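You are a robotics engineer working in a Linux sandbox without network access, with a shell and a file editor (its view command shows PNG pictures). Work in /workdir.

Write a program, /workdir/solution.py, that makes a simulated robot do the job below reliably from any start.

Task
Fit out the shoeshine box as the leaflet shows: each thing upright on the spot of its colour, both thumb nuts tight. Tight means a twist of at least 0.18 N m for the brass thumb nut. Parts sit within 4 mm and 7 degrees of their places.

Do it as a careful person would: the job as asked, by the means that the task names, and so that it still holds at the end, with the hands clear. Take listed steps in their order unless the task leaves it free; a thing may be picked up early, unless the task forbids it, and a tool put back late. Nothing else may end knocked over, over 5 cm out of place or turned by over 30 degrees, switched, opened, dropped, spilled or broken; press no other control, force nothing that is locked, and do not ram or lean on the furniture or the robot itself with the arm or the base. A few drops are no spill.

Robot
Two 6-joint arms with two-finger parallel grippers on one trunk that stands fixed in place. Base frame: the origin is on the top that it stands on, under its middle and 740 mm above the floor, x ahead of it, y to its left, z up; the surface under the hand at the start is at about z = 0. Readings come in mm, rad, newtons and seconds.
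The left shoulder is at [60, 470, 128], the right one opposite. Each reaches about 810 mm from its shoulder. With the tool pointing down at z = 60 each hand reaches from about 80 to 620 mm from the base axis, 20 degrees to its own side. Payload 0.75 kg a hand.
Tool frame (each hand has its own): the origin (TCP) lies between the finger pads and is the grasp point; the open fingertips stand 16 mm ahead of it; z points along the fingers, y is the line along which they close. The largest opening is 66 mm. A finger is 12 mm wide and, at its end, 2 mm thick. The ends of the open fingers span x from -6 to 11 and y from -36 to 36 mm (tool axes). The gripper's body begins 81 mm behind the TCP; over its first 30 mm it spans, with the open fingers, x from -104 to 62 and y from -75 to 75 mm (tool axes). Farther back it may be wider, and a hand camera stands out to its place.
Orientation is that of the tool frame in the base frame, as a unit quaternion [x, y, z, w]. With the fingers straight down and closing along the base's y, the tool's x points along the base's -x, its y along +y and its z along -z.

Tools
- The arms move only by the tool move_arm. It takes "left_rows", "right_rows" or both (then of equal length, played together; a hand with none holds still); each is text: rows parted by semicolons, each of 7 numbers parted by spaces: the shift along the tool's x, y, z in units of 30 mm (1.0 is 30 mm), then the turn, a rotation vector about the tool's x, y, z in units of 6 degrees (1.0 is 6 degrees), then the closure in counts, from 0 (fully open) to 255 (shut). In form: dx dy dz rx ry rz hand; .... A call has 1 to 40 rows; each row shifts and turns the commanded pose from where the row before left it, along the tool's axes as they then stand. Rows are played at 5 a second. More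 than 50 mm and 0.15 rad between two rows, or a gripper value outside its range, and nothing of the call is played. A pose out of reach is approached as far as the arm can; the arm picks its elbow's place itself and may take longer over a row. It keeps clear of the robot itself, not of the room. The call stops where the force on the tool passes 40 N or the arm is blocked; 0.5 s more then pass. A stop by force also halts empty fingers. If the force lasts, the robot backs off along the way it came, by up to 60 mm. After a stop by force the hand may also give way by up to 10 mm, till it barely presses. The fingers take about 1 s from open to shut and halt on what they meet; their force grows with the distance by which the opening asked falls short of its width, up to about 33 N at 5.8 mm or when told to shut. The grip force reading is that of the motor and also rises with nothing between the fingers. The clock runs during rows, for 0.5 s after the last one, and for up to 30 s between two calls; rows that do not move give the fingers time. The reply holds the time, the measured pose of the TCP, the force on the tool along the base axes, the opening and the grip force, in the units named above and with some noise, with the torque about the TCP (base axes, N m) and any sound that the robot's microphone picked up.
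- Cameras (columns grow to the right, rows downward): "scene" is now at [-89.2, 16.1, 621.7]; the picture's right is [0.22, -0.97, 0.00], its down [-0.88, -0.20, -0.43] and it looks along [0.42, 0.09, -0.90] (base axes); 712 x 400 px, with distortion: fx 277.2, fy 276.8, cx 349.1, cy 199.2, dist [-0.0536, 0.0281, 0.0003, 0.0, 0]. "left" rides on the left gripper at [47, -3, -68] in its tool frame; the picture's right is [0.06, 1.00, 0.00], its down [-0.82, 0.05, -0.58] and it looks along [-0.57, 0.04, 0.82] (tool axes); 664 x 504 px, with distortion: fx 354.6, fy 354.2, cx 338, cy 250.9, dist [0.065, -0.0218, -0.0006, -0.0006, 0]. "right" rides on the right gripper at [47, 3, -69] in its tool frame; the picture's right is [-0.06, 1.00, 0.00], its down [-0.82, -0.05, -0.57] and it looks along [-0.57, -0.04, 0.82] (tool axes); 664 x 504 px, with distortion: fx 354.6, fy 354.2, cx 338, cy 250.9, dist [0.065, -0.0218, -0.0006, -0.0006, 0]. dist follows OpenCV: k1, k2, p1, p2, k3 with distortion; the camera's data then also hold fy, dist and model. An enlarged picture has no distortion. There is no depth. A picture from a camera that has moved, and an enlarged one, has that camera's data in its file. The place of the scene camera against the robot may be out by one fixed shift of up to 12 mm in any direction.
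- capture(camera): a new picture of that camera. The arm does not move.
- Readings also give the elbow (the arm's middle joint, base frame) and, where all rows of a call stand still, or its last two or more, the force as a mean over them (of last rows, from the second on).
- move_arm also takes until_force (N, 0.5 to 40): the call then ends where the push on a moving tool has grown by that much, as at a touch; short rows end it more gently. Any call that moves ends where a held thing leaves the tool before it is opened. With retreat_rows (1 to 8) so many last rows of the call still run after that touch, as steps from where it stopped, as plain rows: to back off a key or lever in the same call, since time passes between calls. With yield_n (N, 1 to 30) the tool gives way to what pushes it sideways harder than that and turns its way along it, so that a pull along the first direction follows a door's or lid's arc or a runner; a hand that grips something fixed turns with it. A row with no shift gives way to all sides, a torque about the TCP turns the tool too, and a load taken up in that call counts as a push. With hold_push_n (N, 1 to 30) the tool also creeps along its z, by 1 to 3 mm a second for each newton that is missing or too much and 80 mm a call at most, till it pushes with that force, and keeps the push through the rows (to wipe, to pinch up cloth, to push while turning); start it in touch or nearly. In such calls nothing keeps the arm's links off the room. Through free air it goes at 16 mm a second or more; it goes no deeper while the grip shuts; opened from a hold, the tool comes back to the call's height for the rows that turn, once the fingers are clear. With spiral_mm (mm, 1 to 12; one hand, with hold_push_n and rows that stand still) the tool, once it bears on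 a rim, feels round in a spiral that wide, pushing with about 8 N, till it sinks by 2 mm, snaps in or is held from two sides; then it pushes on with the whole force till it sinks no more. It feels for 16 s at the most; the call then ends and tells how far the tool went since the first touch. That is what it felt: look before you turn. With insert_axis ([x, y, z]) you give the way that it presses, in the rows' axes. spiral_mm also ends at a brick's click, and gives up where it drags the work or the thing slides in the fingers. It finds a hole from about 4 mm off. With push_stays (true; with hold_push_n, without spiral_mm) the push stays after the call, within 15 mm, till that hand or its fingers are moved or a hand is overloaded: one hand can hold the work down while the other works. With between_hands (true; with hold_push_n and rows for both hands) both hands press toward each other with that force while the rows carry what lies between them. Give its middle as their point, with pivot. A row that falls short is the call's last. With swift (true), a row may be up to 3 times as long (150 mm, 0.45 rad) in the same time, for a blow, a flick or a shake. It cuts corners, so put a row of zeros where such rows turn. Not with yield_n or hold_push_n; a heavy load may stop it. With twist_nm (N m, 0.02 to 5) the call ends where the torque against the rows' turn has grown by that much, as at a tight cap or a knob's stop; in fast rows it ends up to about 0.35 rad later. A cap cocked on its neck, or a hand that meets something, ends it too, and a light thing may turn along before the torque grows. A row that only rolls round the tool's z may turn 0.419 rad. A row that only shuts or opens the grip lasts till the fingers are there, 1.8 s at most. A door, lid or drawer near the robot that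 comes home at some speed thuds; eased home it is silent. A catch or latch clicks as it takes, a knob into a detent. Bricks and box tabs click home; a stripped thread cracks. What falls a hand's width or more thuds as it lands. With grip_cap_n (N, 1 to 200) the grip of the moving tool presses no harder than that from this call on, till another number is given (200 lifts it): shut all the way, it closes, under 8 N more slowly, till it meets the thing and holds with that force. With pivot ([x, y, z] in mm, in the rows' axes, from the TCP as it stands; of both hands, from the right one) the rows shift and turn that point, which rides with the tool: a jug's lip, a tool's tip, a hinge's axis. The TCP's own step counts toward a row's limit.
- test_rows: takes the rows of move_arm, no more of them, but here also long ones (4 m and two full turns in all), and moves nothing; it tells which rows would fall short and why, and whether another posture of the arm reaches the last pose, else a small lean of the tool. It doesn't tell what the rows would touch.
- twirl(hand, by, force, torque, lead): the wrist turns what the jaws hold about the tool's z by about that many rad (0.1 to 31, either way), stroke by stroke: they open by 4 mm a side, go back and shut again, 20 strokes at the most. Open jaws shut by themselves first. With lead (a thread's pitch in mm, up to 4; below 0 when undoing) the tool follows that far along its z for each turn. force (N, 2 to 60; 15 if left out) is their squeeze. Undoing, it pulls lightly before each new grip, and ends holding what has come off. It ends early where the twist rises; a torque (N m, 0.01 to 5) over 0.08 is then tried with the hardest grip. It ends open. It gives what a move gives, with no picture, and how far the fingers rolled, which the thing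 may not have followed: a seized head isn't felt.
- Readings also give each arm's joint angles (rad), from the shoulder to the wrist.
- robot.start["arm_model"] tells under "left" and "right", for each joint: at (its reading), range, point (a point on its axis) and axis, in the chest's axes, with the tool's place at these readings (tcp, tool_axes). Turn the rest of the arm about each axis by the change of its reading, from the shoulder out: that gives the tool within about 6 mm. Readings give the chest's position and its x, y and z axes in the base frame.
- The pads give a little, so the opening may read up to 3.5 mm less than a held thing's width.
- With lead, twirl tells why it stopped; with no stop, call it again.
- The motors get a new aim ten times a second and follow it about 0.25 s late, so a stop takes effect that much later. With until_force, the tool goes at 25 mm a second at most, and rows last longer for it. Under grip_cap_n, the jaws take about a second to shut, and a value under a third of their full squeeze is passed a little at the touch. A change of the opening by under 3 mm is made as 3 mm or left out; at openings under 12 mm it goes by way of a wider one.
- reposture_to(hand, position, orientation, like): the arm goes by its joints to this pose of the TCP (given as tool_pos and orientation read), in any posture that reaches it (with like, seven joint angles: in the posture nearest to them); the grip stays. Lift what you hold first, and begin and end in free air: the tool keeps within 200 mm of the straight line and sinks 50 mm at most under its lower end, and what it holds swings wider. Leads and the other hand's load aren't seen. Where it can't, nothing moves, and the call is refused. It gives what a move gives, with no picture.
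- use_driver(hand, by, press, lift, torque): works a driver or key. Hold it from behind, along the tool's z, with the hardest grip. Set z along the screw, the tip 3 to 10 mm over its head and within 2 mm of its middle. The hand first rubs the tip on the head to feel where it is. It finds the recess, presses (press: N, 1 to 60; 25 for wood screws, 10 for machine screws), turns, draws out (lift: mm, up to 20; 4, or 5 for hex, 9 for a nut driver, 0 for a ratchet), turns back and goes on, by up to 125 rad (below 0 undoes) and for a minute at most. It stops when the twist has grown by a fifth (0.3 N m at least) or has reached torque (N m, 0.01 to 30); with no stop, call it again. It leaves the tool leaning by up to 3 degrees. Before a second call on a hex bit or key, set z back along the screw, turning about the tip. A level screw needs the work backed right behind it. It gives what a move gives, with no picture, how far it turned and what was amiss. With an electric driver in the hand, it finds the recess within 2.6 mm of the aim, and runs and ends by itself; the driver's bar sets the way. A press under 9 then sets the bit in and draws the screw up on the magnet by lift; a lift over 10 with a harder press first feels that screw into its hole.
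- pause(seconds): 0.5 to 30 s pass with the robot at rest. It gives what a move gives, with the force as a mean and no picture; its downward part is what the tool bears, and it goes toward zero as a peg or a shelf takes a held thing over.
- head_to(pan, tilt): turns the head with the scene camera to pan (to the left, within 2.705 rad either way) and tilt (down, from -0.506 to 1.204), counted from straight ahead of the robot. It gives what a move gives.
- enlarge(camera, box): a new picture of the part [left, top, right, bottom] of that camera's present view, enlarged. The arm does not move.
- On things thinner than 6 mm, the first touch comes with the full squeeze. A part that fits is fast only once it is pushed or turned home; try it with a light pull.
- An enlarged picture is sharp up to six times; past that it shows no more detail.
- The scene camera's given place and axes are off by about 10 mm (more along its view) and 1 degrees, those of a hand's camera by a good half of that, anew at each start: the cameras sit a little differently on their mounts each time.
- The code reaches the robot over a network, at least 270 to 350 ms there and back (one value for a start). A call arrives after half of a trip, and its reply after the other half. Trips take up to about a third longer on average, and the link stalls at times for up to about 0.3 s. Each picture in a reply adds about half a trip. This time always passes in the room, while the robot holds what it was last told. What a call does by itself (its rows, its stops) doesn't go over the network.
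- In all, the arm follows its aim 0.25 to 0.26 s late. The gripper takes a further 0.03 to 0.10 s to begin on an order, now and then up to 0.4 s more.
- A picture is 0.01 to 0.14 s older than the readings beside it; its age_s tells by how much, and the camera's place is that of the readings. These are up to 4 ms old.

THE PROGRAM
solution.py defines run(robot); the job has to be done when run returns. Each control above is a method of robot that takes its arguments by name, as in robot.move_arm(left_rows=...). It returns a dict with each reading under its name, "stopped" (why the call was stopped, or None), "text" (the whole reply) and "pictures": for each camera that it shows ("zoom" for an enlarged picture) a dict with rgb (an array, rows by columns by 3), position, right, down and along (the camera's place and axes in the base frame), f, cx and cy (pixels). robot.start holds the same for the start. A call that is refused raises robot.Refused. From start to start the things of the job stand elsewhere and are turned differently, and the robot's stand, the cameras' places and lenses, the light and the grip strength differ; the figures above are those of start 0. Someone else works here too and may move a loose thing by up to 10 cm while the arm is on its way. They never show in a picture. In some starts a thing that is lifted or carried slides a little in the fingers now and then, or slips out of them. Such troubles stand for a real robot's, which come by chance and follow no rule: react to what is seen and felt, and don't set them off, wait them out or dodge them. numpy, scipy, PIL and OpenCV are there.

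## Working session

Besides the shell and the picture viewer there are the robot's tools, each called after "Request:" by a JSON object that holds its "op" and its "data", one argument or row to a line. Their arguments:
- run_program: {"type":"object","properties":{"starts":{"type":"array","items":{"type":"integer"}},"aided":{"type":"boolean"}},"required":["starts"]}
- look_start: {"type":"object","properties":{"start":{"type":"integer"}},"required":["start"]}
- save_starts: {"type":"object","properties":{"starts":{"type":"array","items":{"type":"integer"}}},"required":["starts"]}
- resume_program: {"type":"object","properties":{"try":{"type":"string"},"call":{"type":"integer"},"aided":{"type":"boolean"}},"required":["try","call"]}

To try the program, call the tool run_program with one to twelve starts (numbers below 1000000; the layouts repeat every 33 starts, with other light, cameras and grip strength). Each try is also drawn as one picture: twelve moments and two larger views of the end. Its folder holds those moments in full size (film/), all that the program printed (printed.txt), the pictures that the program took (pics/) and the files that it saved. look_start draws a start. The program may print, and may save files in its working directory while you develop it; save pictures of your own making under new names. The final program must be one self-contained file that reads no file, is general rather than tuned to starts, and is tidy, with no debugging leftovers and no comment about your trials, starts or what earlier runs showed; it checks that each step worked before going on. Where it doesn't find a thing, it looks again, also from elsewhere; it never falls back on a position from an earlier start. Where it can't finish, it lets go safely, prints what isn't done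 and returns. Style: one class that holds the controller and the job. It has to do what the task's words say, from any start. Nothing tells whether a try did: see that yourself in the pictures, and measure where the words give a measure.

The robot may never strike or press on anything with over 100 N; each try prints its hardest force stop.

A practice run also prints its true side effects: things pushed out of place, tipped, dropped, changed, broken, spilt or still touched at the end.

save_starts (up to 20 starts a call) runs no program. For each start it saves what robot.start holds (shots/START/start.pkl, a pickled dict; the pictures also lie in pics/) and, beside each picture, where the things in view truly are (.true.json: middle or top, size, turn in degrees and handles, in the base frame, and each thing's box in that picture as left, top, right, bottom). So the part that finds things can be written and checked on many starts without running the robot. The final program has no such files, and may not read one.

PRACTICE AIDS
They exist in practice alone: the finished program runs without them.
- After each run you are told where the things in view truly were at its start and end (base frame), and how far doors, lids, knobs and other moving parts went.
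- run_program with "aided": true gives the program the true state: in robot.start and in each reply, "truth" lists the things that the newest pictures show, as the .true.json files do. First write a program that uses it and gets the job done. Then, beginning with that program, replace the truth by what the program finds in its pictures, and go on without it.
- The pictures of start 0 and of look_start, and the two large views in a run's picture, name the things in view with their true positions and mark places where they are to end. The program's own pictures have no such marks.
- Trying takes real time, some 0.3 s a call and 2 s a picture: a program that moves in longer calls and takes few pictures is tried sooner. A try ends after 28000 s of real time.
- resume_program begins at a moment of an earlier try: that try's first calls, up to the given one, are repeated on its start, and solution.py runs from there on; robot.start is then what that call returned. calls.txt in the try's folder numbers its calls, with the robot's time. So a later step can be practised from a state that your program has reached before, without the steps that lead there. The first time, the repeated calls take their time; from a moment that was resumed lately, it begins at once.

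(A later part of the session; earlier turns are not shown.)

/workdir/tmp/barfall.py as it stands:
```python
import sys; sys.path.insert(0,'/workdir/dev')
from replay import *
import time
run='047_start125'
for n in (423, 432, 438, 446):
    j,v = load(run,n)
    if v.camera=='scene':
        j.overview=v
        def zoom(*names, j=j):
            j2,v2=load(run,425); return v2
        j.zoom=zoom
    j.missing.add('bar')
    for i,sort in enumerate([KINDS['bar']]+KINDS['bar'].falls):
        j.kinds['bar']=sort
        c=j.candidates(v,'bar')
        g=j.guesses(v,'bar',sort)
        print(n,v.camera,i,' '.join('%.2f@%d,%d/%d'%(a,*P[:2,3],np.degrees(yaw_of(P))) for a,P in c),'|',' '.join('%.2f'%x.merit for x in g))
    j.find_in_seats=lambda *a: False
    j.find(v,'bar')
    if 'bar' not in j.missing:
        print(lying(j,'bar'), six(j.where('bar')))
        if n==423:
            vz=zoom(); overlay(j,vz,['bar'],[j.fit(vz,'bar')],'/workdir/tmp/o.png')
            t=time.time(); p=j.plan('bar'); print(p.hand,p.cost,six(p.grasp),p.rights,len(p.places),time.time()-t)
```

```bash
cd /workdir; sed -i 's/for n in (423, 432, 438, 446)/for n in (422, 446)/; s/if n==423/if n==422/' tmp/barfall.py; python tmp/barfall.py
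```

```text
422 scene 0 0.65@140,-120/65 0.55@124,-152/65 0.41@100,-196/63 0.39@148,-88/69 0.33@84,-232/63 | 
422 scene 1 0.84@132,-112/-114 0.84@120,-112/65 0.67@108,-144/69 0.67@120,-144/-114 0.60@136,-76/65 | 
422 scene 2 0.76@128,-124/-114 0.62@128,-124/65 0.58@116,-156/-114 0.52@116,-156/65 0.51@144,-88/-110 | 1.46
2 [137.4 -122.6 0.0 | 0.0 -0.1 -113.0]
right 2.879958948864336 [5.7 -17.3 26.8 | 7.7 -153.4 -69.4] namespace(solids=[namespace(corners=array([[-140.  ,  -11.63,   -0.04],
       [-140.  ,  -19.81,    8.74],
       [-140.  ,   11.63,   21.64],
       [-140.  ,    3.45,   30.42],
       [ 140.  ,  -11.63,   -0.04],
       [ 140.  ,  -19.81,    8.74],
       [ 140.  ,   11.63,   21.64],
       [ 140.  ,    3.45,   30.42]]), planes=array([[  -1.  ,    0.  ,    0.  , -140.  ],
       [   0.  ,   -0.73,   -0.68,   -8.54],
       [   0.  ,    0.68,   -0.73,    7.9 ],
       [   0.  ,   -0.68,    0.73,  -19.9 ],
       [   0.  ,    0.73,    0.68,  -23.26],
       [   1.  ,    0.  ,    0.  , -140.  ]]), faces=array([[-1.  ,  0.  ,  0.  ],
       [ 0.  , -0.73, -0.68],
       [ 0.  ,  0.68, -0.73],
       [ 0.  , -0.68,  0.73],
       [ 0.  ,  0.73,  0.68],
       [ 1.  ,  0.  ,  0.  ]]), colour=(95, 58, 40), middle=array([ 0.  , -4.09, 15.19]), radius=np.float64(141.0276923160838), frame=array([[ 1.  ,  0.  ,  0.  ,  0.  ],
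       [ 0.  ,  0.73, -0.68,  0.  ],
       [ 0.  ,  0.68,  0.73, 10.8 ],
       [ 0.  ,  0.  ,  0.  ,  1.  ]]), lines=[(array([-140. ,  -15.9,    0. ]), array([-140. ,  -15.9,   12. ])), (array([-140. ,  -15.9,    0. ]), array([-140. ,   15.9,    0. ])), (array([-140. ,  -15.9,    0. ]), array([140. , -15.9,   0. ])), (array([-140. ,  -15.9,   12. ]), array([-140. ,   15.9,   12. ])), (array([-140. ,  -15.9,   12. ]), array([140. , -15.9,  12. ])), (array([-140. ,   15.9,    0. ]), array([-140. ,   15.9,   12. ])), (array([-140. ,   15.9,    0. ]), array([140. ,  15.9,   0. ])), (array([-140. ,   15.9,   12. ]), array([140. ,  15.9,  12. ])), (array([140. , -15.9,   0. ]), array([140. , -15.9,  12. ])), (array([140. , -15.9,   0. ]), array([140. ,  15.9,   0. ])), (array([140. , -15.9,  12. ]), array([140. ,  15.9,  12. ])), (array([140. ,  15.9,   0. ]), array([140. ,  15.9,  12. ]))], rings=(), cone=None), namespace(corners=array([[-121.34,   -8.18,   19.58],
       [-121.43,   -7.51,   20.2 ],
       [-121.7 ,   -6.88,   20.8 ],
       [-122.13,   -6.29,   21.34],
       [-122.71,   -5.77,   21.83],
       [-123.41,   -5.35,   22.22],
       [-124.22,   -5.03,   22.51],
       [-125.09,   -4.84,   22.7 ],
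       [-126.  ,   -4.77,   22.76],
       [-126.91,   -4.84,   22.7 ],
       [-127.78,   -5.03,   22.51],
       [-128.59,   -5.35,   22.22],
       [-129.29,   -5.77,   21.83],
       [-129.87,   -6.29,   21.34],
       [-130.3 ,   -6.88,   20.8 ],
       [-130.57,   -7.51,   20.2 ],
       [-130.66,   -8.18,   19.58],
       [-130.57,   -8.84,   18.96],
       [-130.3 ,   -9.48,   18.36],
       [-129.87,  -10.07,   17.82],
       [-129.29,  -10.59,   17.33],
       [-128.59,  -11.01,   16.94],
       [-127.78,  -11.33,   16.65],
       [-126.91,  -11.52,   16.47],
       [-126.  ,  -11.59,   16.4 ],
       [-125.09,  -11.52,   16.47],
       [-124.22,  -11.33,   16.65],
       [-123.41,  -11.01,   16.94],
       [-122.71,  -10.59,   17.33],
       [-122.13,  -10.07,   17.82],
       [-121.7 ,   -9.48,   18.36],
       [-121.43,   -8.84,   18.96],
       [-121.34,   -8.21,   19.62],
       [-121.43,   -7.55,   20.24],
       [-121.7 ,   -6.91,   20.83],
       [-122.13,   -6.32,   21.38],
       [-122.71,   -5.8 ,   21.86],
       [-123.41,   -5.38,   22.26],
       [-124.22,   -5.06,   22.55],
       [-125.09,   -4.87,   22.73],
       [-126.  ,   -4.8 ,   22.79],
       [-126.91,   -4.87,   22.73],
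       [-127.78,   -5.06,   22.55],
       [-128.59,   -5.38,   22.26],
       [-129.29,   -5.8 ,   21.86],
       [-129.87,   -6.32,   21.38],
       [-130.3 ,   -6.91,   20.83],
       [-130.57,   -7.55,   20.24],
       [-130.66,   -8.21,   19.62],
       [-130.57,   -8.88,   19.  ],
       [-130.3 ,   -9.52,   18.4 ],
       [-129.87,  -10.11,   17.85],
       [-129.29,  -10.62,   17.37],
       [-128.59,  -11.05,   16.98],
       [-127.78,  -11.36,   16.68],
       [-126.91,  -11.56,   16.5 ],
       [-126.  ,  -11.62,   16.44],
       [-125.09,  -11.56,   16.5 ],
       [-124.22,  -11.36,   16.68],
       [-123.41,  -11.05,   16.98],
       [-122.71,  -10.62,   17.37],
       [-122.13,  -10.11,   17.85],
       [-121.7 ,   -9.52,   18.4 ],
       [-121.43,   -8.88,   19.  ]]), planes=array([[  -1.  ,   -0.07,   -0.07, -129.31],
       [  -1.  ,    0.07,    0.07, -130.75],
       [  -0.96,   -0.21,   -0.2 , -123.07],
       [  -0.96,    0.21,    0.2 , -127.35],
       [  -0.88,   -0.34,   -0.32, -112.29],
       [  -0.88,    0.34,    0.32, -119.23],
       [  -0.77,   -0.46,   -0.43,  -97.37],
       [  -0.77,    0.46,    0.43, -106.71],
       [  -0.63,   -0.57,   -0.53,  -78.88],
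       [  -0.63,    0.57,    0.53,  -90.26],
       [  -0.47,   -0.65,   -0.6 ,  -57.54],
       [  -0.47,    0.65,    0.6 ,  -70.53],
       [  -0.29,   -0.7 ,   -0.65,  -34.17],
       [  -0.29,    0.7 ,    0.65,  -48.26],
       [  -0.1 ,   -0.73,   -0.68,   -9.66],
       [  -0.1 ,    0.73,    0.68,  -24.31],
       [   0.  ,    0.68,   -0.73,   19.9 ],
       [   0.  ,   -0.68,    0.73,  -19.95],
       [   0.1 ,   -0.73,   -0.68,   15.04],
       [   0.1 ,    0.73,    0.68,    0.39],
       [   0.29,   -0.7 ,   -0.65,   38.98],
       [   0.29,    0.7 ,    0.65,   24.89],
       [   0.47,   -0.65,   -0.6 ,   61.25],
       [   0.47,    0.65,    0.6 ,   48.27],
       [   0.63,   -0.57,   -0.53,   80.99],
       [   0.63,    0.57,    0.53,   69.61],
       [   0.77,   -0.46,   -0.43,   97.43],
       [   0.77,    0.46,    0.43,   88.09],
       [   0.88,   -0.34,   -0.32,  109.96],
       [   0.88,    0.34,    0.32,  103.01],
       [   0.96,   -0.21,   -0.2 ,  118.07],
       [   0.96,    0.21,    0.2 ,  113.8 ],
       [   1.  ,   -0.07,   -0.07,  121.48],
       [   1.  ,    0.07,    0.07,  120.03]]), faces=array([[ 1.  ,  0.  ,  0.  ],
       [ 1.  ,  0.  ,  0.  ],
       [ 1.  ,  0.  ,  0.  ],
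       [ 1.  ,  0.  ,  0.  ],
       [ 1.  ,  0.  ,  0.  ],
       [ 1.  ,  0.  ,  0.  ],
       [ 1.  ,  0.  ,  0.  ],
       [ 1.  ,  0.  ,  0.  ],
       [ 1.  ,  0.  ,  0.  ],
       [ 1.  ,  0.  ,  0.  ],
       [ 1.  ,  0.  ,  0.  ],
       [ 1.  ,  0.  ,  0.  ],
       [ 1.  ,  0.  ,  0.  ],
       [ 1.  ,  0.  ,  0.  ],
       [ 1.  ,  0.  ,  0.  ],
       [ 1.  ,  0.  ,  0.  ],
       [ 0.  ,  0.68, -0.73],
       [ 0.  , -0.68,  0.73],
       [ 1.  ,  0.  ,  0.  ],
       [ 1.  ,  0.  ,  0.  ],
       [ 1.  ,  0.  ,  0.  ],
       [ 1.  ,  0.  ,  0.  ],
       [ 1.  ,  0.  ,  0.  ],
       [ 1.  ,  0.  ,  0.  ],
       [ 1.  ,  0.  ,  0.  ],
       [ 1.  ,  0.  ,  0.  ],
       [ 1.  ,  0.  ,  0.  ],
       [ 1.  ,  0.  ,  0.  ],
       [ 1.  ,  0.  ,  0.  ],
       [ 1.  ,  0.  ,  0.  ],
       [ 1.  ,  0.  ,  0.  ],
       [ 1.  ,  0.  ,  0.  ],
       [ 1.  ,  0.  ,  0.  ],
       [ 1.  ,  0.  ,  0.  ]]), colour=(25, 18, 14), middle=array([-126. ,   -8.2,   19.6]), radius=np.float64(4.659367069678035), frame=array([[ 1.  ,  0.  ,  0.  ,  0.  ],
       [ 0.  ,  0.73, -0.68,  0.  ],
       [ 0.  ,  0.68,  0.73, 10.8 ],
       [ 0.  ,  0.  ,  0.  ,  1.  ]]), lines=[], rings=[(-126.0, 0.0, 4.65, 12.05)], cone=None), namespace(corners=array([[-30.99,  -8.18,  19.58],
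       [-31.07,  -7.61,  20.11],
       [-31.3 ,  -7.06,  20.63],
       [-31.67,  -6.55,  21.1 ],
       [-32.17,  -6.11,  21.51],
       [-32.77,  -5.74,  21.85],
       [-33.47,  -5.47,  22.1 ],
       [-34.22,  -5.3 ,  22.26],
       [-35.  ,  -5.25,  22.31],
       [-35.78,  -5.3 ,  22.26],
       [-36.53,  -5.47,  22.1 ],
       [-37.23,  -5.74,  21.85],
       [-37.83,  -6.11,  21.51],
       [-38.33,  -6.55,  21.1 ],
       [-38.7 ,  -7.06,  20.63],
       [-38.93,  -7.61,  20.11],
       [-39.01,  -8.18,  19.58],
       [-38.93,  -8.75,  19.05],
       [-38.7 ,  -9.3 ,  18.53],
       [-38.33,  -9.81,  18.06],
       [-37.83, -10.25,  17.65],
       [-37.23, -10.62,  17.31],
       [-36.53, -10.89,  17.06],
       [-35.78, -11.06,  16.9 ],
       [-35.  , -11.11,  16.85],
       [-34.22, -11.06,  16.9 ],
       [-33.47, -10.89,  17.06],
       [-32.77, -10.62,  17.31],
       [-32.17, -10.25,  17.65],
       [-31.67,  -9.81,  18.06],
       [-31.3 ,  -9.3 ,  18.53],
       [-31.07,  -8.75,  19.05],
       [-31.59, -15.68,  27.63],
       [-31.66, -15.19,  28.08],
       [-31.85, -14.72,  28.52],
       [-32.17, -14.29,  28.92],
       [-32.59, -13.92,  29.27],
       [-33.11, -13.61,  29.56],
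       [-33.7 , -13.37,  29.77],
       [-34.34, -13.23,  29.91],
       [-35.  , -13.18,  29.95],
       [-35.66, -13.23,  29.91],
       [-36.3 , -13.37,  29.77],
       [-36.89, -13.61,  29.56],
       [-37.41, -13.92,  29.27],
       [-37.83, -14.29,  28.92],
       [-38.15, -14.72,  28.52],
       [-38.34, -15.19,  28.08],
       [-38.41, -15.68,  27.63],
       [-38.34, -16.16,  27.18],
       [-38.15, -16.63,  26.74],
       [-37.83, -17.06,  26.34],
       [-37.41, -17.44,  25.99],
       [-36.89, -17.75,  25.7 ],
       [-36.3 , -17.98,  25.48],
       [-35.66, -18.12,  25.35],
       [-35.  , -18.17,  25.31],
       [-34.34, -18.12,  25.35],
       [-33.7 , -17.98,  25.48],
       [-33.11, -17.75,  25.7 ],
       [-32.59, -17.44,  25.99],
       [-32.17, -17.06,  26.34],
       [-31.85, -16.63,  26.74],
       [-31.66, -16.16,  27.18]]), planes=array([[ -0.99,  -0.11,  -0.03, -39.12],
       [ -0.99,   0.03,   0.11, -40.56],
       [ -0.96,  -0.25,  -0.16, -36.37],
       [ -0.96,   0.18,   0.24, -40.64],
       [ -0.88,  -0.38,  -0.28, -32.42],
       [ -0.88,   0.31,   0.36, -39.35],
       [ -0.77,  -0.5 ,  -0.39, -27.42],
       [ -0.77,   0.43,   0.47, -36.74],
       [ -0.63,  -0.6 ,  -0.49, -21.55],
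       [ -0.63,   0.53,   0.57, -32.92],
       [ -0.47,  -0.68,  -0.56, -15.06],
       [ -0.47,   0.61,   0.64, -28.02],
       [ -0.29,  -0.74,  -0.61,  -8.17],
       [ -0.29,   0.66,   0.69, -22.24],
       [ -0.1 ,  -0.76,  -0.64,  -1.17],
       [ -0.1 ,   0.69,   0.72, -15.8 ],
       [  0.  ,   0.68,  -0.73,  19.9 ],
       [  0.  ,  -0.68,   0.73, -30.9 ],
       [  0.1 ,  -0.76,  -0.64,   5.68],
       [  0.1 ,   0.69,   0.72,  -8.95],
       [  0.29,  -0.74,  -0.61,  12.12],
       [  0.29,   0.66,   0.69,  -1.95],
       [  0.47,  -0.68,  -0.56,  17.89],
       [  0.47,   0.61,   0.64,   4.93],
       [  0.63,  -0.6 ,  -0.49,  22.79],
       [  0.63,   0.53,   0.57,  11.42],
       [  0.77,  -0.5 ,  -0.39,  26.62],
       [  0.77,   0.43,   0.47,  17.29],
       [  0.88,  -0.38,  -0.28,  29.22],
       [  0.88,   0.31,   0.36,  22.29],
       [  0.96,  -0.25,  -0.16,  30.51],
       [  0.96,   0.18,   0.24,  26.25],
       [  0.99,  -0.11,  -0.03,  30.44],
       [  0.99,   0.03,   0.11,  29.  ]]), faces=array([[ 1.  , -0.04,  0.04],
       [ 1.  , -0.04,  0.04],
       [ 1.  , -0.04,  0.04],
       [ 1.  , -0.04,  0.04],
       [ 1.  , -0.04,  0.04],
       [ 1.  , -0.04,  0.04],
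       [ 1.  , -0.04,  0.04],
       [ 1.  , -0.04,  0.04],
       [ 1.  , -0.04,  0.04],
       [ 1.  , -0.04,  0.04],
       [ 1.  , -0.04,  0.04],
       [ 1.  , -0.04,  0.04],
       [ 1.  , -0.04,  0.04],
       [ 1.  , -0.04,  0.04],
       [ 1.  , -0.04,  0.04],
       [ 1.  , -0.04,  0.04],
       [ 0.  ,  0.68, -0.73],
       [ 0.  , -0.68,  0.73],
       [ 1.  , -0.04,  0.04],
       [ 1.  , -0.04,  0.04],
       [ 1.  , -0.04,  0.04],
       [ 1.  , -0.04,  0.04],
       [ 1.  , -0.04,  0.04],
       [ 1.  , -0.04,  0.04],
       [ 1.  , -0.04,  0.04],
       [ 1.  , -0.04,  0.04],
       [ 1.  , -0.04,  0.04],
       [ 1.  , -0.04,  0.04],
       [ 1.  , -0.04,  0.04],
       [ 1.  , -0.04,  0.04],
       [ 1.  , -0.04,  0.04],
       [ 1.  , -0.04,  0.04],
       [ 1.  , -0.04,  0.04],
       [ 1.  , -0.04,  0.04]]), colour=(150, 112, 65), middle=array([-35.  , -11.93,  23.6 ]), radius=np.float64(6.805443703389223), frame=array([[ 1.  ,  0.  ,  0.  ,  0.  ],
       [ 0.  ,  0.73, -0.68,  0.  ],
       [ 0.  ,  0.68,  0.73, 10.8 ],
       [ 0.  ,  0.  ,  0.  ,  1.  ]]), lines=[], rings=[], cone=None), namespace(corners=array([[130.66,  -8.18,  19.58],
       [130.57,  -7.51,  20.2 ],
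       [130.3 ,  -6.88,  20.8 ],
       [129.87,  -6.29,  21.34],
       [129.29,  -5.77,  21.83],
       [128.59,  -5.35,  22.22],
       [127.78,  -5.03,  22.51],
       [126.91,  -4.84,  22.7 ],
       [126.  ,  -4.77,  22.76],
       [125.09,  -4.84,  22.7 ],
       [124.22,  -5.03,  22.51],
       [123.41,  -5.35,  22.22],
       [122.71,  -5.77,  21.83],
       [122.13,  -6.29,  21.34],
       [121.7 ,  -6.88,  20.8 ],
       [121.43,  -7.51,  20.2 ],
       [121.34,  -8.18,  19.58],
       [121.43,  -8.84,  18.96],
       [121.7 ,  -9.48,  18.36],
       [122.13, -10.07,  17.82],
       [122.71, -10.59,  17.33],
       [123.41, -11.01,  16.94],
       [124.22, -11.33,  16.65],
       [125.09, -11.52,  16.47],
       [126.  , -11.59,  16.4 ],
       [126.91, -11.52,  16.47],
       [127.78, -11.33,  16.65],
       [128.59, -11.01,  16.94],
       [129.29, -10.59,  17.33],
       [129.87, -10.07,  17.82],
       [130.3 ,  -9.48,  18.36],
       [130.57,  -8.84,  18.96],
       [130.66,  -8.21,  19.62],
       [130.57,  -7.55,  20.24],
       [130.3 ,  -6.91,  20.83],
       [129.87,  -6.32,  21.38],
       [129.29,  -5.8 ,  21.86],
       [128.59,  -5.38,  22.26],
       [127.78,  -5.06,  22.55],
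       [126.91,  -4.87,  22.73],
       [126.  ,  -4.8 ,  22.79],
       [125.09,  -4.87,  22.73],
       [124.22,  -5.06,  22.55],
       [123.41,  -5.38,  22.26],
       [122.71,  -5.8 ,  21.86],
       [122.13,  -6.32,  21.38],
       [121.7 ,  -6.91,  20.83],
       [121.43,  -7.55,  20.24],
       [121.34,  -8.21,  19.62],
       [121.43,  -8.88,  19.  ],
       [121.7 ,  -9.52,  18.4 ],
       [122.13, -10.11,  17.85],
       [122.71, -10.62,  17.37],
       [123.41, -11.05,  16.98],
       [124.22, -11.36,  16.68],
       [125.09, -11.56,  16.5 ],
       [126.  , -11.62,  16.44],
       [126.91, -11.56,  16.5 ],
       [127.78, -11.36,  16.68],
       [128.59, -11.05,  16.98],
       [129.29, -10.62,  17.37],
       [129.87, -10.11,  17.85],
       [130.3 ,  -9.52,  18.4 ],
       [130.57,  -8.88,  19.  ]]), planes=array([[  -1.  ,   -0.07,   -0.07,  121.48],
       [  -1.  ,    0.07,    0.07,  120.03],
       [  -0.96,   -0.21,   -0.2 ,  118.07],
       [  -0.96,    0.21,    0.2 ,  113.8 ],
       [  -0.88,   -0.34,   -0.32,  109.96],
       [  -0.88,    0.34,    0.32,  103.01],
       [  -0.77,   -0.46,   -0.43,   97.43],
       [  -0.77,    0.46,    0.43,   88.09],
       [  -0.63,   -0.57,   -0.53,   80.99],
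       [  -0.63,    0.57,    0.53,   69.61],
       [  -0.47,   -0.65,   -0.6 ,   61.25],
       [  -0.47,    0.65,    0.6 ,   48.27],
       [  -0.29,   -0.7 ,   -0.65,   38.98],
< truncated lines 365-685 >
...ce(corners=array([[130.66,   0.03,  10.76],
       [130.57,   0.7 ,  11.38],
       [130.3 ,   1.34,  11.98],
       [129.87,   1.93,  12.53],
       [129.29,   2.44,  13.01],
       [128.59,   2.87,  13.4 ],
       [127.78,   3.18,  13.7 ],
       [126.91,   3.38,  13.88],
       [126.  ,   3.44,  13.94],
       [125.09,   3.38,  13.88],
       [124.22,   3.18,  13.7 ],
       [123.41,   2.87,  13.4 ],
       [122.71,   2.44,  13.01],
       [122.13,   1.93,  12.53],
       [121.7 ,   1.34,  11.98],
       [121.43,   0.7 ,  11.38],
       [121.34,   0.03,  10.76],
       [121.43,  -0.63,  10.14],
       [121.7 ,  -1.27,   9.55],
       [122.13,  -1.86,   9.  ],
       [122.71,  -2.38,   8.52],
       [123.41,  -2.8 ,   8.12],
       [124.22,  -3.12,   7.83],
       [125.09,  -3.31,   7.65],
       [126.  ,  -3.38,   7.59],
       [126.91,  -3.31,   7.65],
       [127.78,  -3.12,   7.83],
       [128.59,  -2.8 ,   8.12],
       [129.29,  -2.38,   8.52],
       [129.87,  -1.86,   9.  ],
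       [130.3 ,  -1.27,   9.55],
       [130.57,  -0.63,  10.14],
       [130.66,   0.  ,  10.8 ],
       [130.57,   0.67,  11.42],
       [130.3 ,   1.3 ,  12.02],
       [129.87,   1.89,  12.56],
       [129.29,   2.41,  13.05],
       [128.59,   2.83,  13.44],
       [127.78,   3.15,  13.73],
       [126.91,   3.34,  13.91],
       [126.  ,   3.41,  13.98],
       [125.09,   3.34,  13.91],
       [124.22,   3.15,  13.73],
       [123.41,   2.83,  13.44],
       [122.71,   2.41,  13.05],
       [122.13,   1.89,  12.56],
       [121.7 ,   1.3 ,  12.02],
       [121.43,   0.67,  11.42],
       [121.34,   0.  ,  10.8 ],
       [121.43,  -0.67,  10.18],
       [121.7 ,  -1.3 ,   9.58],
       [122.13,  -1.89,   9.04],
       [122.71,  -2.41,   8.55],
       [123.41,  -2.83,   8.16],
       [124.22,  -3.15,   7.87],
       [125.09,  -3.34,   7.69],
       [126.  ,  -3.41,   7.62],
       [126.91,  -3.34,   7.69],
       [127.78,  -3.15,   7.87],
       [128.59,  -2.83,   8.16],
       [129.29,  -2.41,   8.55],
       [129.87,  -1.89,   9.04],
       [130.3 ,  -1.3 ,   9.58],
       [130.57,  -0.67,  10.18]]), planes=array([[  -1.  ,   -0.07,   -0.07,  121.48],
       [  -1.  ,    0.07,    0.07,  120.03],
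       [  -0.96,   -0.21,   -0.2 ,  118.07],
       [  -0.96,    0.21,    0.2 ,  113.8 ],
       [  -0.88,   -0.34,   -0.32,  109.96],
       [  -0.88,    0.34,    0.32,  103.01],
       [  -0.77,   -0.46,   -0.43,   97.43],
       [  -0.77,    0.46,    0.43,   88.09],
       [  -0.63,   -0.57,   -0.53,   80.99],
       [  -0.63,    0.57,    0.53,   69.61],
       [  -0.47,   -0.65,   -0.6 ,   61.25],
       [  -0.47,    0.65,    0.6 ,   48.27],
       [  -0.29,   -0.7 ,   -0.65,   38.98],
       [  -0.29,    0.7 ,    0.65,   24.89],
       [  -0.1 ,   -0.73,   -0.68,   15.04],
       [  -0.1 ,    0.73,    0.68,    0.39],
       [   0.  ,    0.68,   -0.73,    7.85],
       [   0.  ,   -0.68,    0.73,   -7.9 ],
       [   0.1 ,   -0.73,   -0.68,   -9.66],
       [   0.1 ,    0.73,    0.68,  -24.31],
       [   0.29,   -0.7 ,   -0.65,  -34.17],
       [   0.29,    0.7 ,    0.65,  -48.26],
       [   0.47,   -0.65,   -0.6 ,  -57.54],
       [   0.47,    0.65,    0.6 ,  -70.53],
       [   0.63,   -0.57,   -0.53,  -78.88],
       [   0.63,    0.57,    0.53,  -90.26],
       [   0.77,   -0.46,   -0.43,  -97.37],
       [   0.77,    0.46,    0.43, -106.71],
       [   0.88,   -0.34,   -0.32, -112.29],
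       [   0.88,    0.34,    0.32, -119.23],
       [   0.96,   -0.21,   -0.2 , -123.07],
       [   0.96,    0.21,    0.2 , -127.35],
       [   1.  ,   -0.07,   -0.07, -129.31],
       [   1.  ,    0.07,    0.07, -130.75]]), faces=array([[ 1.  ,  0.  ,  0.  ],
       [ 1.  ,  0.  ,  0.  ],
       [ 1.  ,  0.  ,  0.  ],
       [ 1.  ,  0.  ,  0.  ],
       [ 1.  ,  0.  ,  0.  ],
       [ 1.  ,  0.  ,  0.  ],
       [ 1.  ,  0.  ,  0.  ],
       [ 1.  ,  0.  ,  0.  ],
       [ 1.  ,  0.  ,  0.  ],
       [ 1.  ,  0.  ,  0.  ],
       [ 1.  ,  0.  ,  0.  ],
       [ 1.  ,  0.  ,  0.  ],
       [ 1.  ,  0.  ,  0.  ],
       [ 1.  ,  0.  ,  0.  ],
       [ 1.  ,  0.  ,  0.  ],
       [ 1.  ,  0.  ,  0.  ],
       [ 0.  ,  0.68, -0.73],
       [ 0.  , -0.68,  0.73],
       [ 1.  ,  0.  ,  0.  ],
       [ 1.  ,  0.  ,  0.  ],
       [ 1.  ,  0.  ,  0.  ],
       [ 1.  ,  0.  ,  0.  ],
       [ 1.  ,  0.  ,  0.  ],
       [ 1.  ,  0.  ,  0.  ],
       [ 1.  ,  0.  ,  0.  ],
       [ 1.  ,  0.  ,  0.  ],
       [ 1.  ,  0.  ,  0.  ],
       [ 1.  ,  0.  ,  0.  ],
       [ 1.  ,  0.  ,  0.  ],
       [ 1.  ,  0.  ,  0.  ],
       [ 1.  ,  0.  ,  0.  ],
       [ 1.  ,  0.  ,  0.  ],
       [ 1.  ,  0.  ,  0.  ],
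       [ 1.  ,  0.  ,  0.  ]]), colour=(25, 18, 14), middle=array([126.  ,   0.02,  10.78]), radius=np.float64(4.659367069678035), frame=array([[ 1.  ,  0.  ,  0.  ,  0.  ],
       [ 0.  ,  0.73, -0.68,  0.  ],
       [ 0.  ,  0.68,  0.73, 10.8 ],
       [ 0.  ,  0.  ,  0.  ,  1.  ]]), lines=[], rings=[(126.0, 0.0, 4.65, 0.0)], cone=None)], width=12, tip=18, seats=(), gates=(), hangs=False, give=array([1, 1, 1, 1, 1, 1]), marks=[('dark', [array([-132.  ,   -8.48,   11.1 ]), array([-132.  ,    3.23,   22.01]), array([-108.  ,   -8.48,   11.1 ]), array([-108.  ,    3.23,   22.01]), array([-84.  ,  -8.48,  11.1 ]), array([-84.  ,   3.23,  22.01]), array([-60.  ,  -8.48,  11.1 ]), array([-60.  ,   3.23,  22.01]), array([-36.  ,  -8.48,  11.1 ]), array([-36.  ,   3.23,  22.01]), array([-12.  ,  -8.48,  11.1 ]), array([-12.  ,   3.23,  22.01]), array([12.  , -8.48, 11.1 ]), array([12.  ,  3.23, 22.01]), array([36.  , -8.48, 11.1 ]), array([36.  ,  3.23, 22.01]), array([60.  , -8.48, 11.1 ]), array([60.  ,  3.23, 22.01]), array([84.  , -8.48, 11.1 ]), array([84.  ,  3.23, 22.01]), array([108.  ,  -8.48,  11.1 ]), array([108.  ,   3.23,  22.01]), array([132.  ,  -8.48,  11.1 ]), array([132.  ,   3.23,  22.01])], [(-152, -8, 15), (-152, 0, 15), (152, -8, 15), (152, 0, 15), (-100, -38, 15), (-100, 30, 15), (0, -38, 15), (0, 30, 15), (100, -38, 15), (100, 30, 15)])], grasps=[array([[ -0.9 ,   0.  ,  -0.43, -92.5 ],
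       [  0.32,   0.68,  -0.66,   8.3 ],
       [  0.3 ,  -0.73,  -0.61,  26.73],
       [  0.  ,   0.  ,   0.  ,   1.  ]]), array([[   0.9 ,   -0.  ,    0.43, -107.5 ],
       [   0.32,   -0.68,   -0.66,    8.3 ],
       [   0.3 ,    0.73,   -0.61,   26.73],
       [   0.  ,    0.  ,    0.  ,    1.  ]]), array([[ -0.98,   0.  ,  -0.22, -94.35],
       [  0.16,   0.68,  -0.71,   8.95],
       [  0.15,  -0.73,  -0.67,  27.34],
       [  0.  ,   0.  ,   0.  ,   1.  ]]), array([[   0.98,   -0.  ,    0.22, -105.65],
       [   0.16,   -0.68,   -0.71,    8.95],
       [   0.15,    0.73,   -0.67,   27.34],
       [   0.  ,    0.  ,    0.  ,    1.  ]]), array([[ -1.  ,   0.  ,   0.  , -96.4 ],
       [ -0.  ,   0.68,  -0.73,   9.01],
       [ -0.  ,  -0.73,  -0.68,  27.39],
       [  0.  ,   0.  ,   0.  ,   1.  ]]), array([[   1.  ,   -0.  ,   -0.  , -103.6 ],
       [  -0.  ,   -0.68,   -0.73,    9.01],
       [   0.  ,    0.73,   -0.68,   27.39],
       [   0.  ,    0.  ,    0.  ,    1.  ]]), array([[ -0.99,   0.  ,   0.17, -98.11],
       [ -0.12,   0.68,  -0.72,   9.91],
       [ -0.12,  -0.73,  -0.67,  28.23],
       [  0.  ,   0.  ,   0.  ,   1.  ]]), array([[   0.99,   -0.  ,   -0.17, -101.89],
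       [  -0.12,   -0.68,   -0.72,    9.91],
       [  -0.12,    0.73,   -0.67,   28.23],
       [   0.  ,    0.  ,    0.  ,    1.  ]]), array([[ -0.94,   0.  ,   0.33, -99.87],
       [ -0.24,   0.68,  -0.69,  10.44],
       [ -0.23,  -0.73,  -0.64,  28.73],
       [  0.  ,   0.  ,   0.  ,   1.  ]]), array([[   0.94,   -0.  ,   -0.33, -100.13],
       [  -0.24,   -0.68,   -0.69,   10.44],
       [  -0.23,    0.73,   -0.64,   28.73],
       [   0.  ,    0.  ,    0.  ,    1.  ]]), array([[ -0.9 ,   0.  ,  -0.43, -54.5 ],
       [  0.32,   0.68,  -0.66,   8.3 ],
       [  0.3 ,  -0.73,  -0.61,  26.73],
       [  0.  ,   0.  ,   0.  ,   1.  ]]), array([[  0.9 ,  -0.  ,   0.43, -69.5 ],
       [  0.32,  -0.68,  -0.66,   8.3 ],
       [  0.3 ,   0.73,  -0.61,  26.73],
       [  0.  ,   0.  ,   0.  ,   1.  ]]), array([[ -0.98,   0.  ,  -0.22, -56.35],
       [  0.16,   0.68,  -0.71,   8.95],
       [  0.15,  -0.73,  -0.67,  27.34],
       [  0.  ,   0.  ,   0.  ,   1.  ]]), array([[  0.98,  -0.  ,   0.22, -67.65],
       [  0.16,  -0.68,  -0.71,   8.95],
       [  0.15,   0.73,  -0.67,  27.34],
       [  0.  ,   0.  ,   0.  ,   1.  ]]), array([[ -1.  ,   0.  ,   0.  , -58.4 ],
       [ -0.  ,   0.68,  -0.73,   9.01],
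       [ -0.  ,  -0.73,  -0.68,  27.39],
       [  0.  ,   0.  ,   0.  ,   1.  ]]), array([[  1.  ,  -0.  ,  -0.  , -65.6 ],
       [ -0.  ,  -0.68,  -0.73,   9.01],
       [  0.  ,   0.73,  -0.68,  27.39],
       [  0.  ,   0.  ,   0.  ,   1.  ]]), array([[ -0.99,   0.  ,   0.17, -60.11],
       [ -0.12,   0.68,  -0.72,   9.91],
       [ -0.12,  -0.73,  -0.67,  28.23],
       [  0.  ,   0.  ,   0.  ,   1.  ]]), array([[  0.99,  -0.  ,  -0.17, -63.89],
       [ -0.12,  -0.68,  -0.72,   9.91],
       [ -0.12,   0.73,  -0.67,  28.23],
       [  0.  ,   0.  ,   0.  ,   1.  ]]), array([[ -0.94,   0.  ,   0.33, -61.87],
       [ -0.24,   0.68,  -0.69,  10.44],
       [ -0.23,  -0.73,  -0.64,  28.73],
       [  0.  ,   0.  ,   0.  ,   1.  ]]), array([[  0.94,  -0.  ,  -0.33, -62.13],
       [ -0.24,  -0.68,  -0.69,  10.44],
       [ -0.23,   0.73,  -0.64,  28.73],
       [  0.  ,   0.  ,   0.  ,   1.  ]]), array([[-0.9 ,  0.  , -0.43,  7.5 ],
       [ 0.32,  0.68, -0.66,  8.3 ],
       [ 0.3 , -0.73, -0.61, 26.73],
       [ 0.  ,  0.  ,  0.  ,  1.  ]]), array([[ 0.9 , -0.  ,  0.43, -7.5 ],
       [ 0.32, -0.68, -0.66,  8.3 ],
       [ 0.3 ,  0.73, -0.61, 26.73],
       [ 0.  ,  0.  ,  0.  ,  1.  ]]), array([[-0.98,  0.  , -0.22,  5.65],
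       [ 0.16,  0.68, -0.71,  8.95],
       [ 0.15, -0.73, -0.67, 27.34],
       [ 0.  ,  0.  ,  0.  ,  1.  ]]), array([[ 0.98, -0.  ,  0.22, -5.65],
       [ 0.16, -0.68, -0.71,  8.95],
       [ 0.15,  0.73, -0.67, 27.34],
       [ 0.  ,  0.  ,  0.  ,  1.  ]]), array([[-1.  ,  0.  ,  0.  ,  3.6 ],
       [-0.  ,  0.68, -0.73,  9.01],
       [-0.  , -0.73, -0.68, 27.39],
       [ 0.  ,  0.  ,  0.  ,  1.  ]]), array([[ 1.  , -0.  , -0.  , -3.6 ],
       [-0.  , -0.68, -0.73,  9.01],
       [ 0.  ,  0.73, -0.68, 27.39],
       [ 0.  ,  0.  ,  0.  ,  1.  ]]), array([[-0.99,  0.  ,  0.17,  1.89],
       [-0.12,  0.68, -0.72,  9.91],
       [-0.12, -0.73, -0.67, 28.23],
       [ 0.  ,  0.  ,  0.  ,  1.  ]]), array([[ 0.99, -0.  , -0.17, -1.89],
       [-0.12, -0.68, -0.72,  9.91],
       [-0.12,  0.73, -0.67, 28.23],
       [ 0.  ,  0.  ,  0.  ,  1.  ]]), array([[-0.94,  0.  ,  0.33,  0.13],
       [-0.24,  0.68, -0.69, 10.44],
       [-0.23, -0.73, -0.64, 28.73],
       [ 0.  ,  0.  ,  0.  ,  1.  ]]), array([[ 0.94, -0.  , -0.33, -0.13],
       [-0.24, -0.68, -0.69, 10.44],
       [-0.23,  0.73, -0.64, 28.73],
       [ 0.  ,  0.  ,  0.  ,  1.  ]]), array([[-0.9 ,  0.  , -0.43, 69.5 ],
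       [ 0.32,  0.68, -0.66,  8.3 ],
       [ 0.3 , -0.73, -0.61, 26.73],
       [ 0.  ,  0.  ,  0.  ,  1.  ]]), array([[ 0.9 , -0.  ,  0.43, 54.5 ],
       [ 0.32, -0.68, -0.66,  8.3 ],
       [ 0.3 ,  0.73, -0.61, 26.73],
       [ 0.  ,  0.  ,  0.  ,  1.  ]]), array([[-0.98,  0.  , -0.22, 67.65],
       [ 0.16,  0.68, -0.71,  8.95],
       [ 0.15, -0.73, -0.67, 27.34],
       [ 0.  ,  0.  ,  0.  ,  1.  ]]), array([[ 0.98, -0.  ,  0.22, 56.35],
       [ 0.16, -0.68, -0.71,  8.95],
       [ 0.15,  0.73, -0.67, 27.34],
       [ 0.  ,  0.  ,  0.  ,  1.  ]]), array([[-1.  ,  0.  ,  0.  , 65.6 ],
       [-0.  ,  0.68, -0.73,  9.01],
       [-0.  , -0.73, -0.68, 27.39],
       [ 0.  ,  0.  ,  0.  ,  1.  ]]), array([[ 1.  , -0.  , -0.  , 58.4 ],
       [-0.  , -0.68, -0.73,  9.01],
       [ 0.  ,  0.73, -0.68, 27.39],
       [ 0.  ,  0.  ,  0.  ,  1.  ]]), array([[-0.99,  0.  ,  0.17, 63.89],
       [-0.12,  0.68, -0.72,  9.91],
       [-0.12, -0.73, -0.67, 28.23],
       [ 0.  ,  0.  ,  0.  ,  1.  ]]), array([[ 0.99, -0.  , -0.17, 60.11],
       [-0.12, -0.68, -0.72,  9.91],
       [-0.12,  0.73, -0.67, 28.23],
       [ 0.  ,  0.  ,  0.  ,  1.  ]]), array([[-0.94,  0.  ,  0.33, 62.13],
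       [-0.24,  0.68, -0.69, 10.44],
       [-0.23, -0.73, -0.64, 28.73],
       [ 0.  ,  0.  ,  0.  ,  1.  ]]), array([[ 0.94, -0.  , -0.33, 61.87],
       [-0.24, -0.68, -0.69, 10.44],
       [-0.23,  0.73, -0.64, 28.73],
       [ 0.  ,  0.  ,  0.  ,  1.  ]]), array([[ -0.9 ,   0.  ,  -0.43, 107.5 ],
       [  0.32,   0.68,  -0.66,   8.3 ],
       [  0.3 ,  -0.73,  -0.61,  26.73],
       [  0.  ,   0.  ,   0.  ,   1.  ]]), array([[ 0.9 , -0.  ,  0.43, 92.5 ],
       [ 0.32, -0.68, -0.66,  8.3 ],
       [ 0.3 ,  0.73, -0.61, 26.73],
       [ 0.  ,  0.  ,  0.  ,  1.  ]]), array([[ -0.98,   0.  ,  -0.22, 105.65],
       [  0.16,   0.68,  -0.71,   8.95],
       [  0.15,  -0.73,  -0.67,  27.34],
       [  0.  ,   0.  ,   0.  ,   1.  ]]), array([[ 0.98, -0.  ,  0.22, 94.35],
       [ 0.16, -0.68, -0.71,  8.95],
       [ 0.15,  0.73, -0.67, 27.34],
       [ 0.  ,  0.  ,  0.  ,  1.  ]]), array([[ -1.  ,   0.  ,   0.  , 103.6 ],
       [ -0.  ,   0.68,  -0.73,   9.01],
       [ -0.  ,  -0.73,  -0.68,  27.39],
       [  0.  ,   0.  ,   0.  ,   1.  ]]), array([[ 1.  , -0.  , -0.  , 96.4 ],
       [-0.  , -0.68, -0.73,  9.01],
       [ 0.  ,  0.73, -0.68, 27.39],
       [ 0.  ,  0.  ,  0.  ,  1.  ]]), array([[ -0.99,   0.  ,   0.17, 101.89],
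       [ -0.12,   0.68,  -0.72,   9.91],
       [ -0.12,  -0.73,  -0.67,  28.23],
       [  0.  ,   0.  ,   0.  ,   1.  ]]), array([[ 0.99, -0.  , -0.17, 98.11],
       [-0.12, -0.68, -0.72,  9.91],
       [-0.12,  0.73, -0.67, 28.23],
       [ 0.  ,  0.  ,  0.  ,  1.  ]]), array([[ -0.94,   0.  ,   0.33, 100.13],
       [ -0.24,   0.68,  -0.69,  10.44],
       [ -0.23,  -0.73,  -0.64,  28.73],
       [  0.  ,   0.  ,   0.  ,   1.  ]]), array([[ 0.94, -0.  , -0.33, 99.87],
       [-0.24, -0.68, -0.69, 10.44],
       [-0.23,  0.73, -0.64, 28.73],
       [ 0.  ,  0.  ,  0.  ,  1.  ]])], turns=[array([[1., 0., 0., 0.],
       [0., 1., 0., 0.],
       [0., 0., 1., 0.],
       [0., 0., 0., 1.]])], round=False, top=np.float64(30.418322710856863), skin=array([[-140.  ,  -18.33,    7.15],
       [-140.  ,  -19.81,    8.74],
       [-140.  ,  -13.86,    2.36],
       ...,
       [ 140.  ,  -19.81,    8.74],
       [ 140.  ,   11.63,   21.64],
       [ 140.  ,    3.45,   30.42]], shape=(837, 3)), rest=array([[ 1.  ,  0.  ,  0.  ,  0.  ],
       [ 0.  ,  0.73, -0.68,  0.  ],
       [ 0.  ,  0.68,  0.73, 10.8 ],
       [ 0.  ,  0.  ,  0.  ,  1.  ]]), falls=[], righted=None, topples=True) 17 2.40334415435791
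446 left 0 0.72@132,-128/65 0.63@112,-176/65 0.58@144,-96/69 0.44@100,-212/69 0.35@76,-244/63 | 
446 left 1 0.87@120,-124/65 0.85@132,-128/-114 0.73@104,-160/69 0.72@136,-92/65 0.70@148,-92/-114 | 
446 left 2 0.89@132,-140/-114 0.74@112,-172/-110 0.73@148,-108/-110 0.65@156,-72/-108 0.62@96,-208/-110 | 
```

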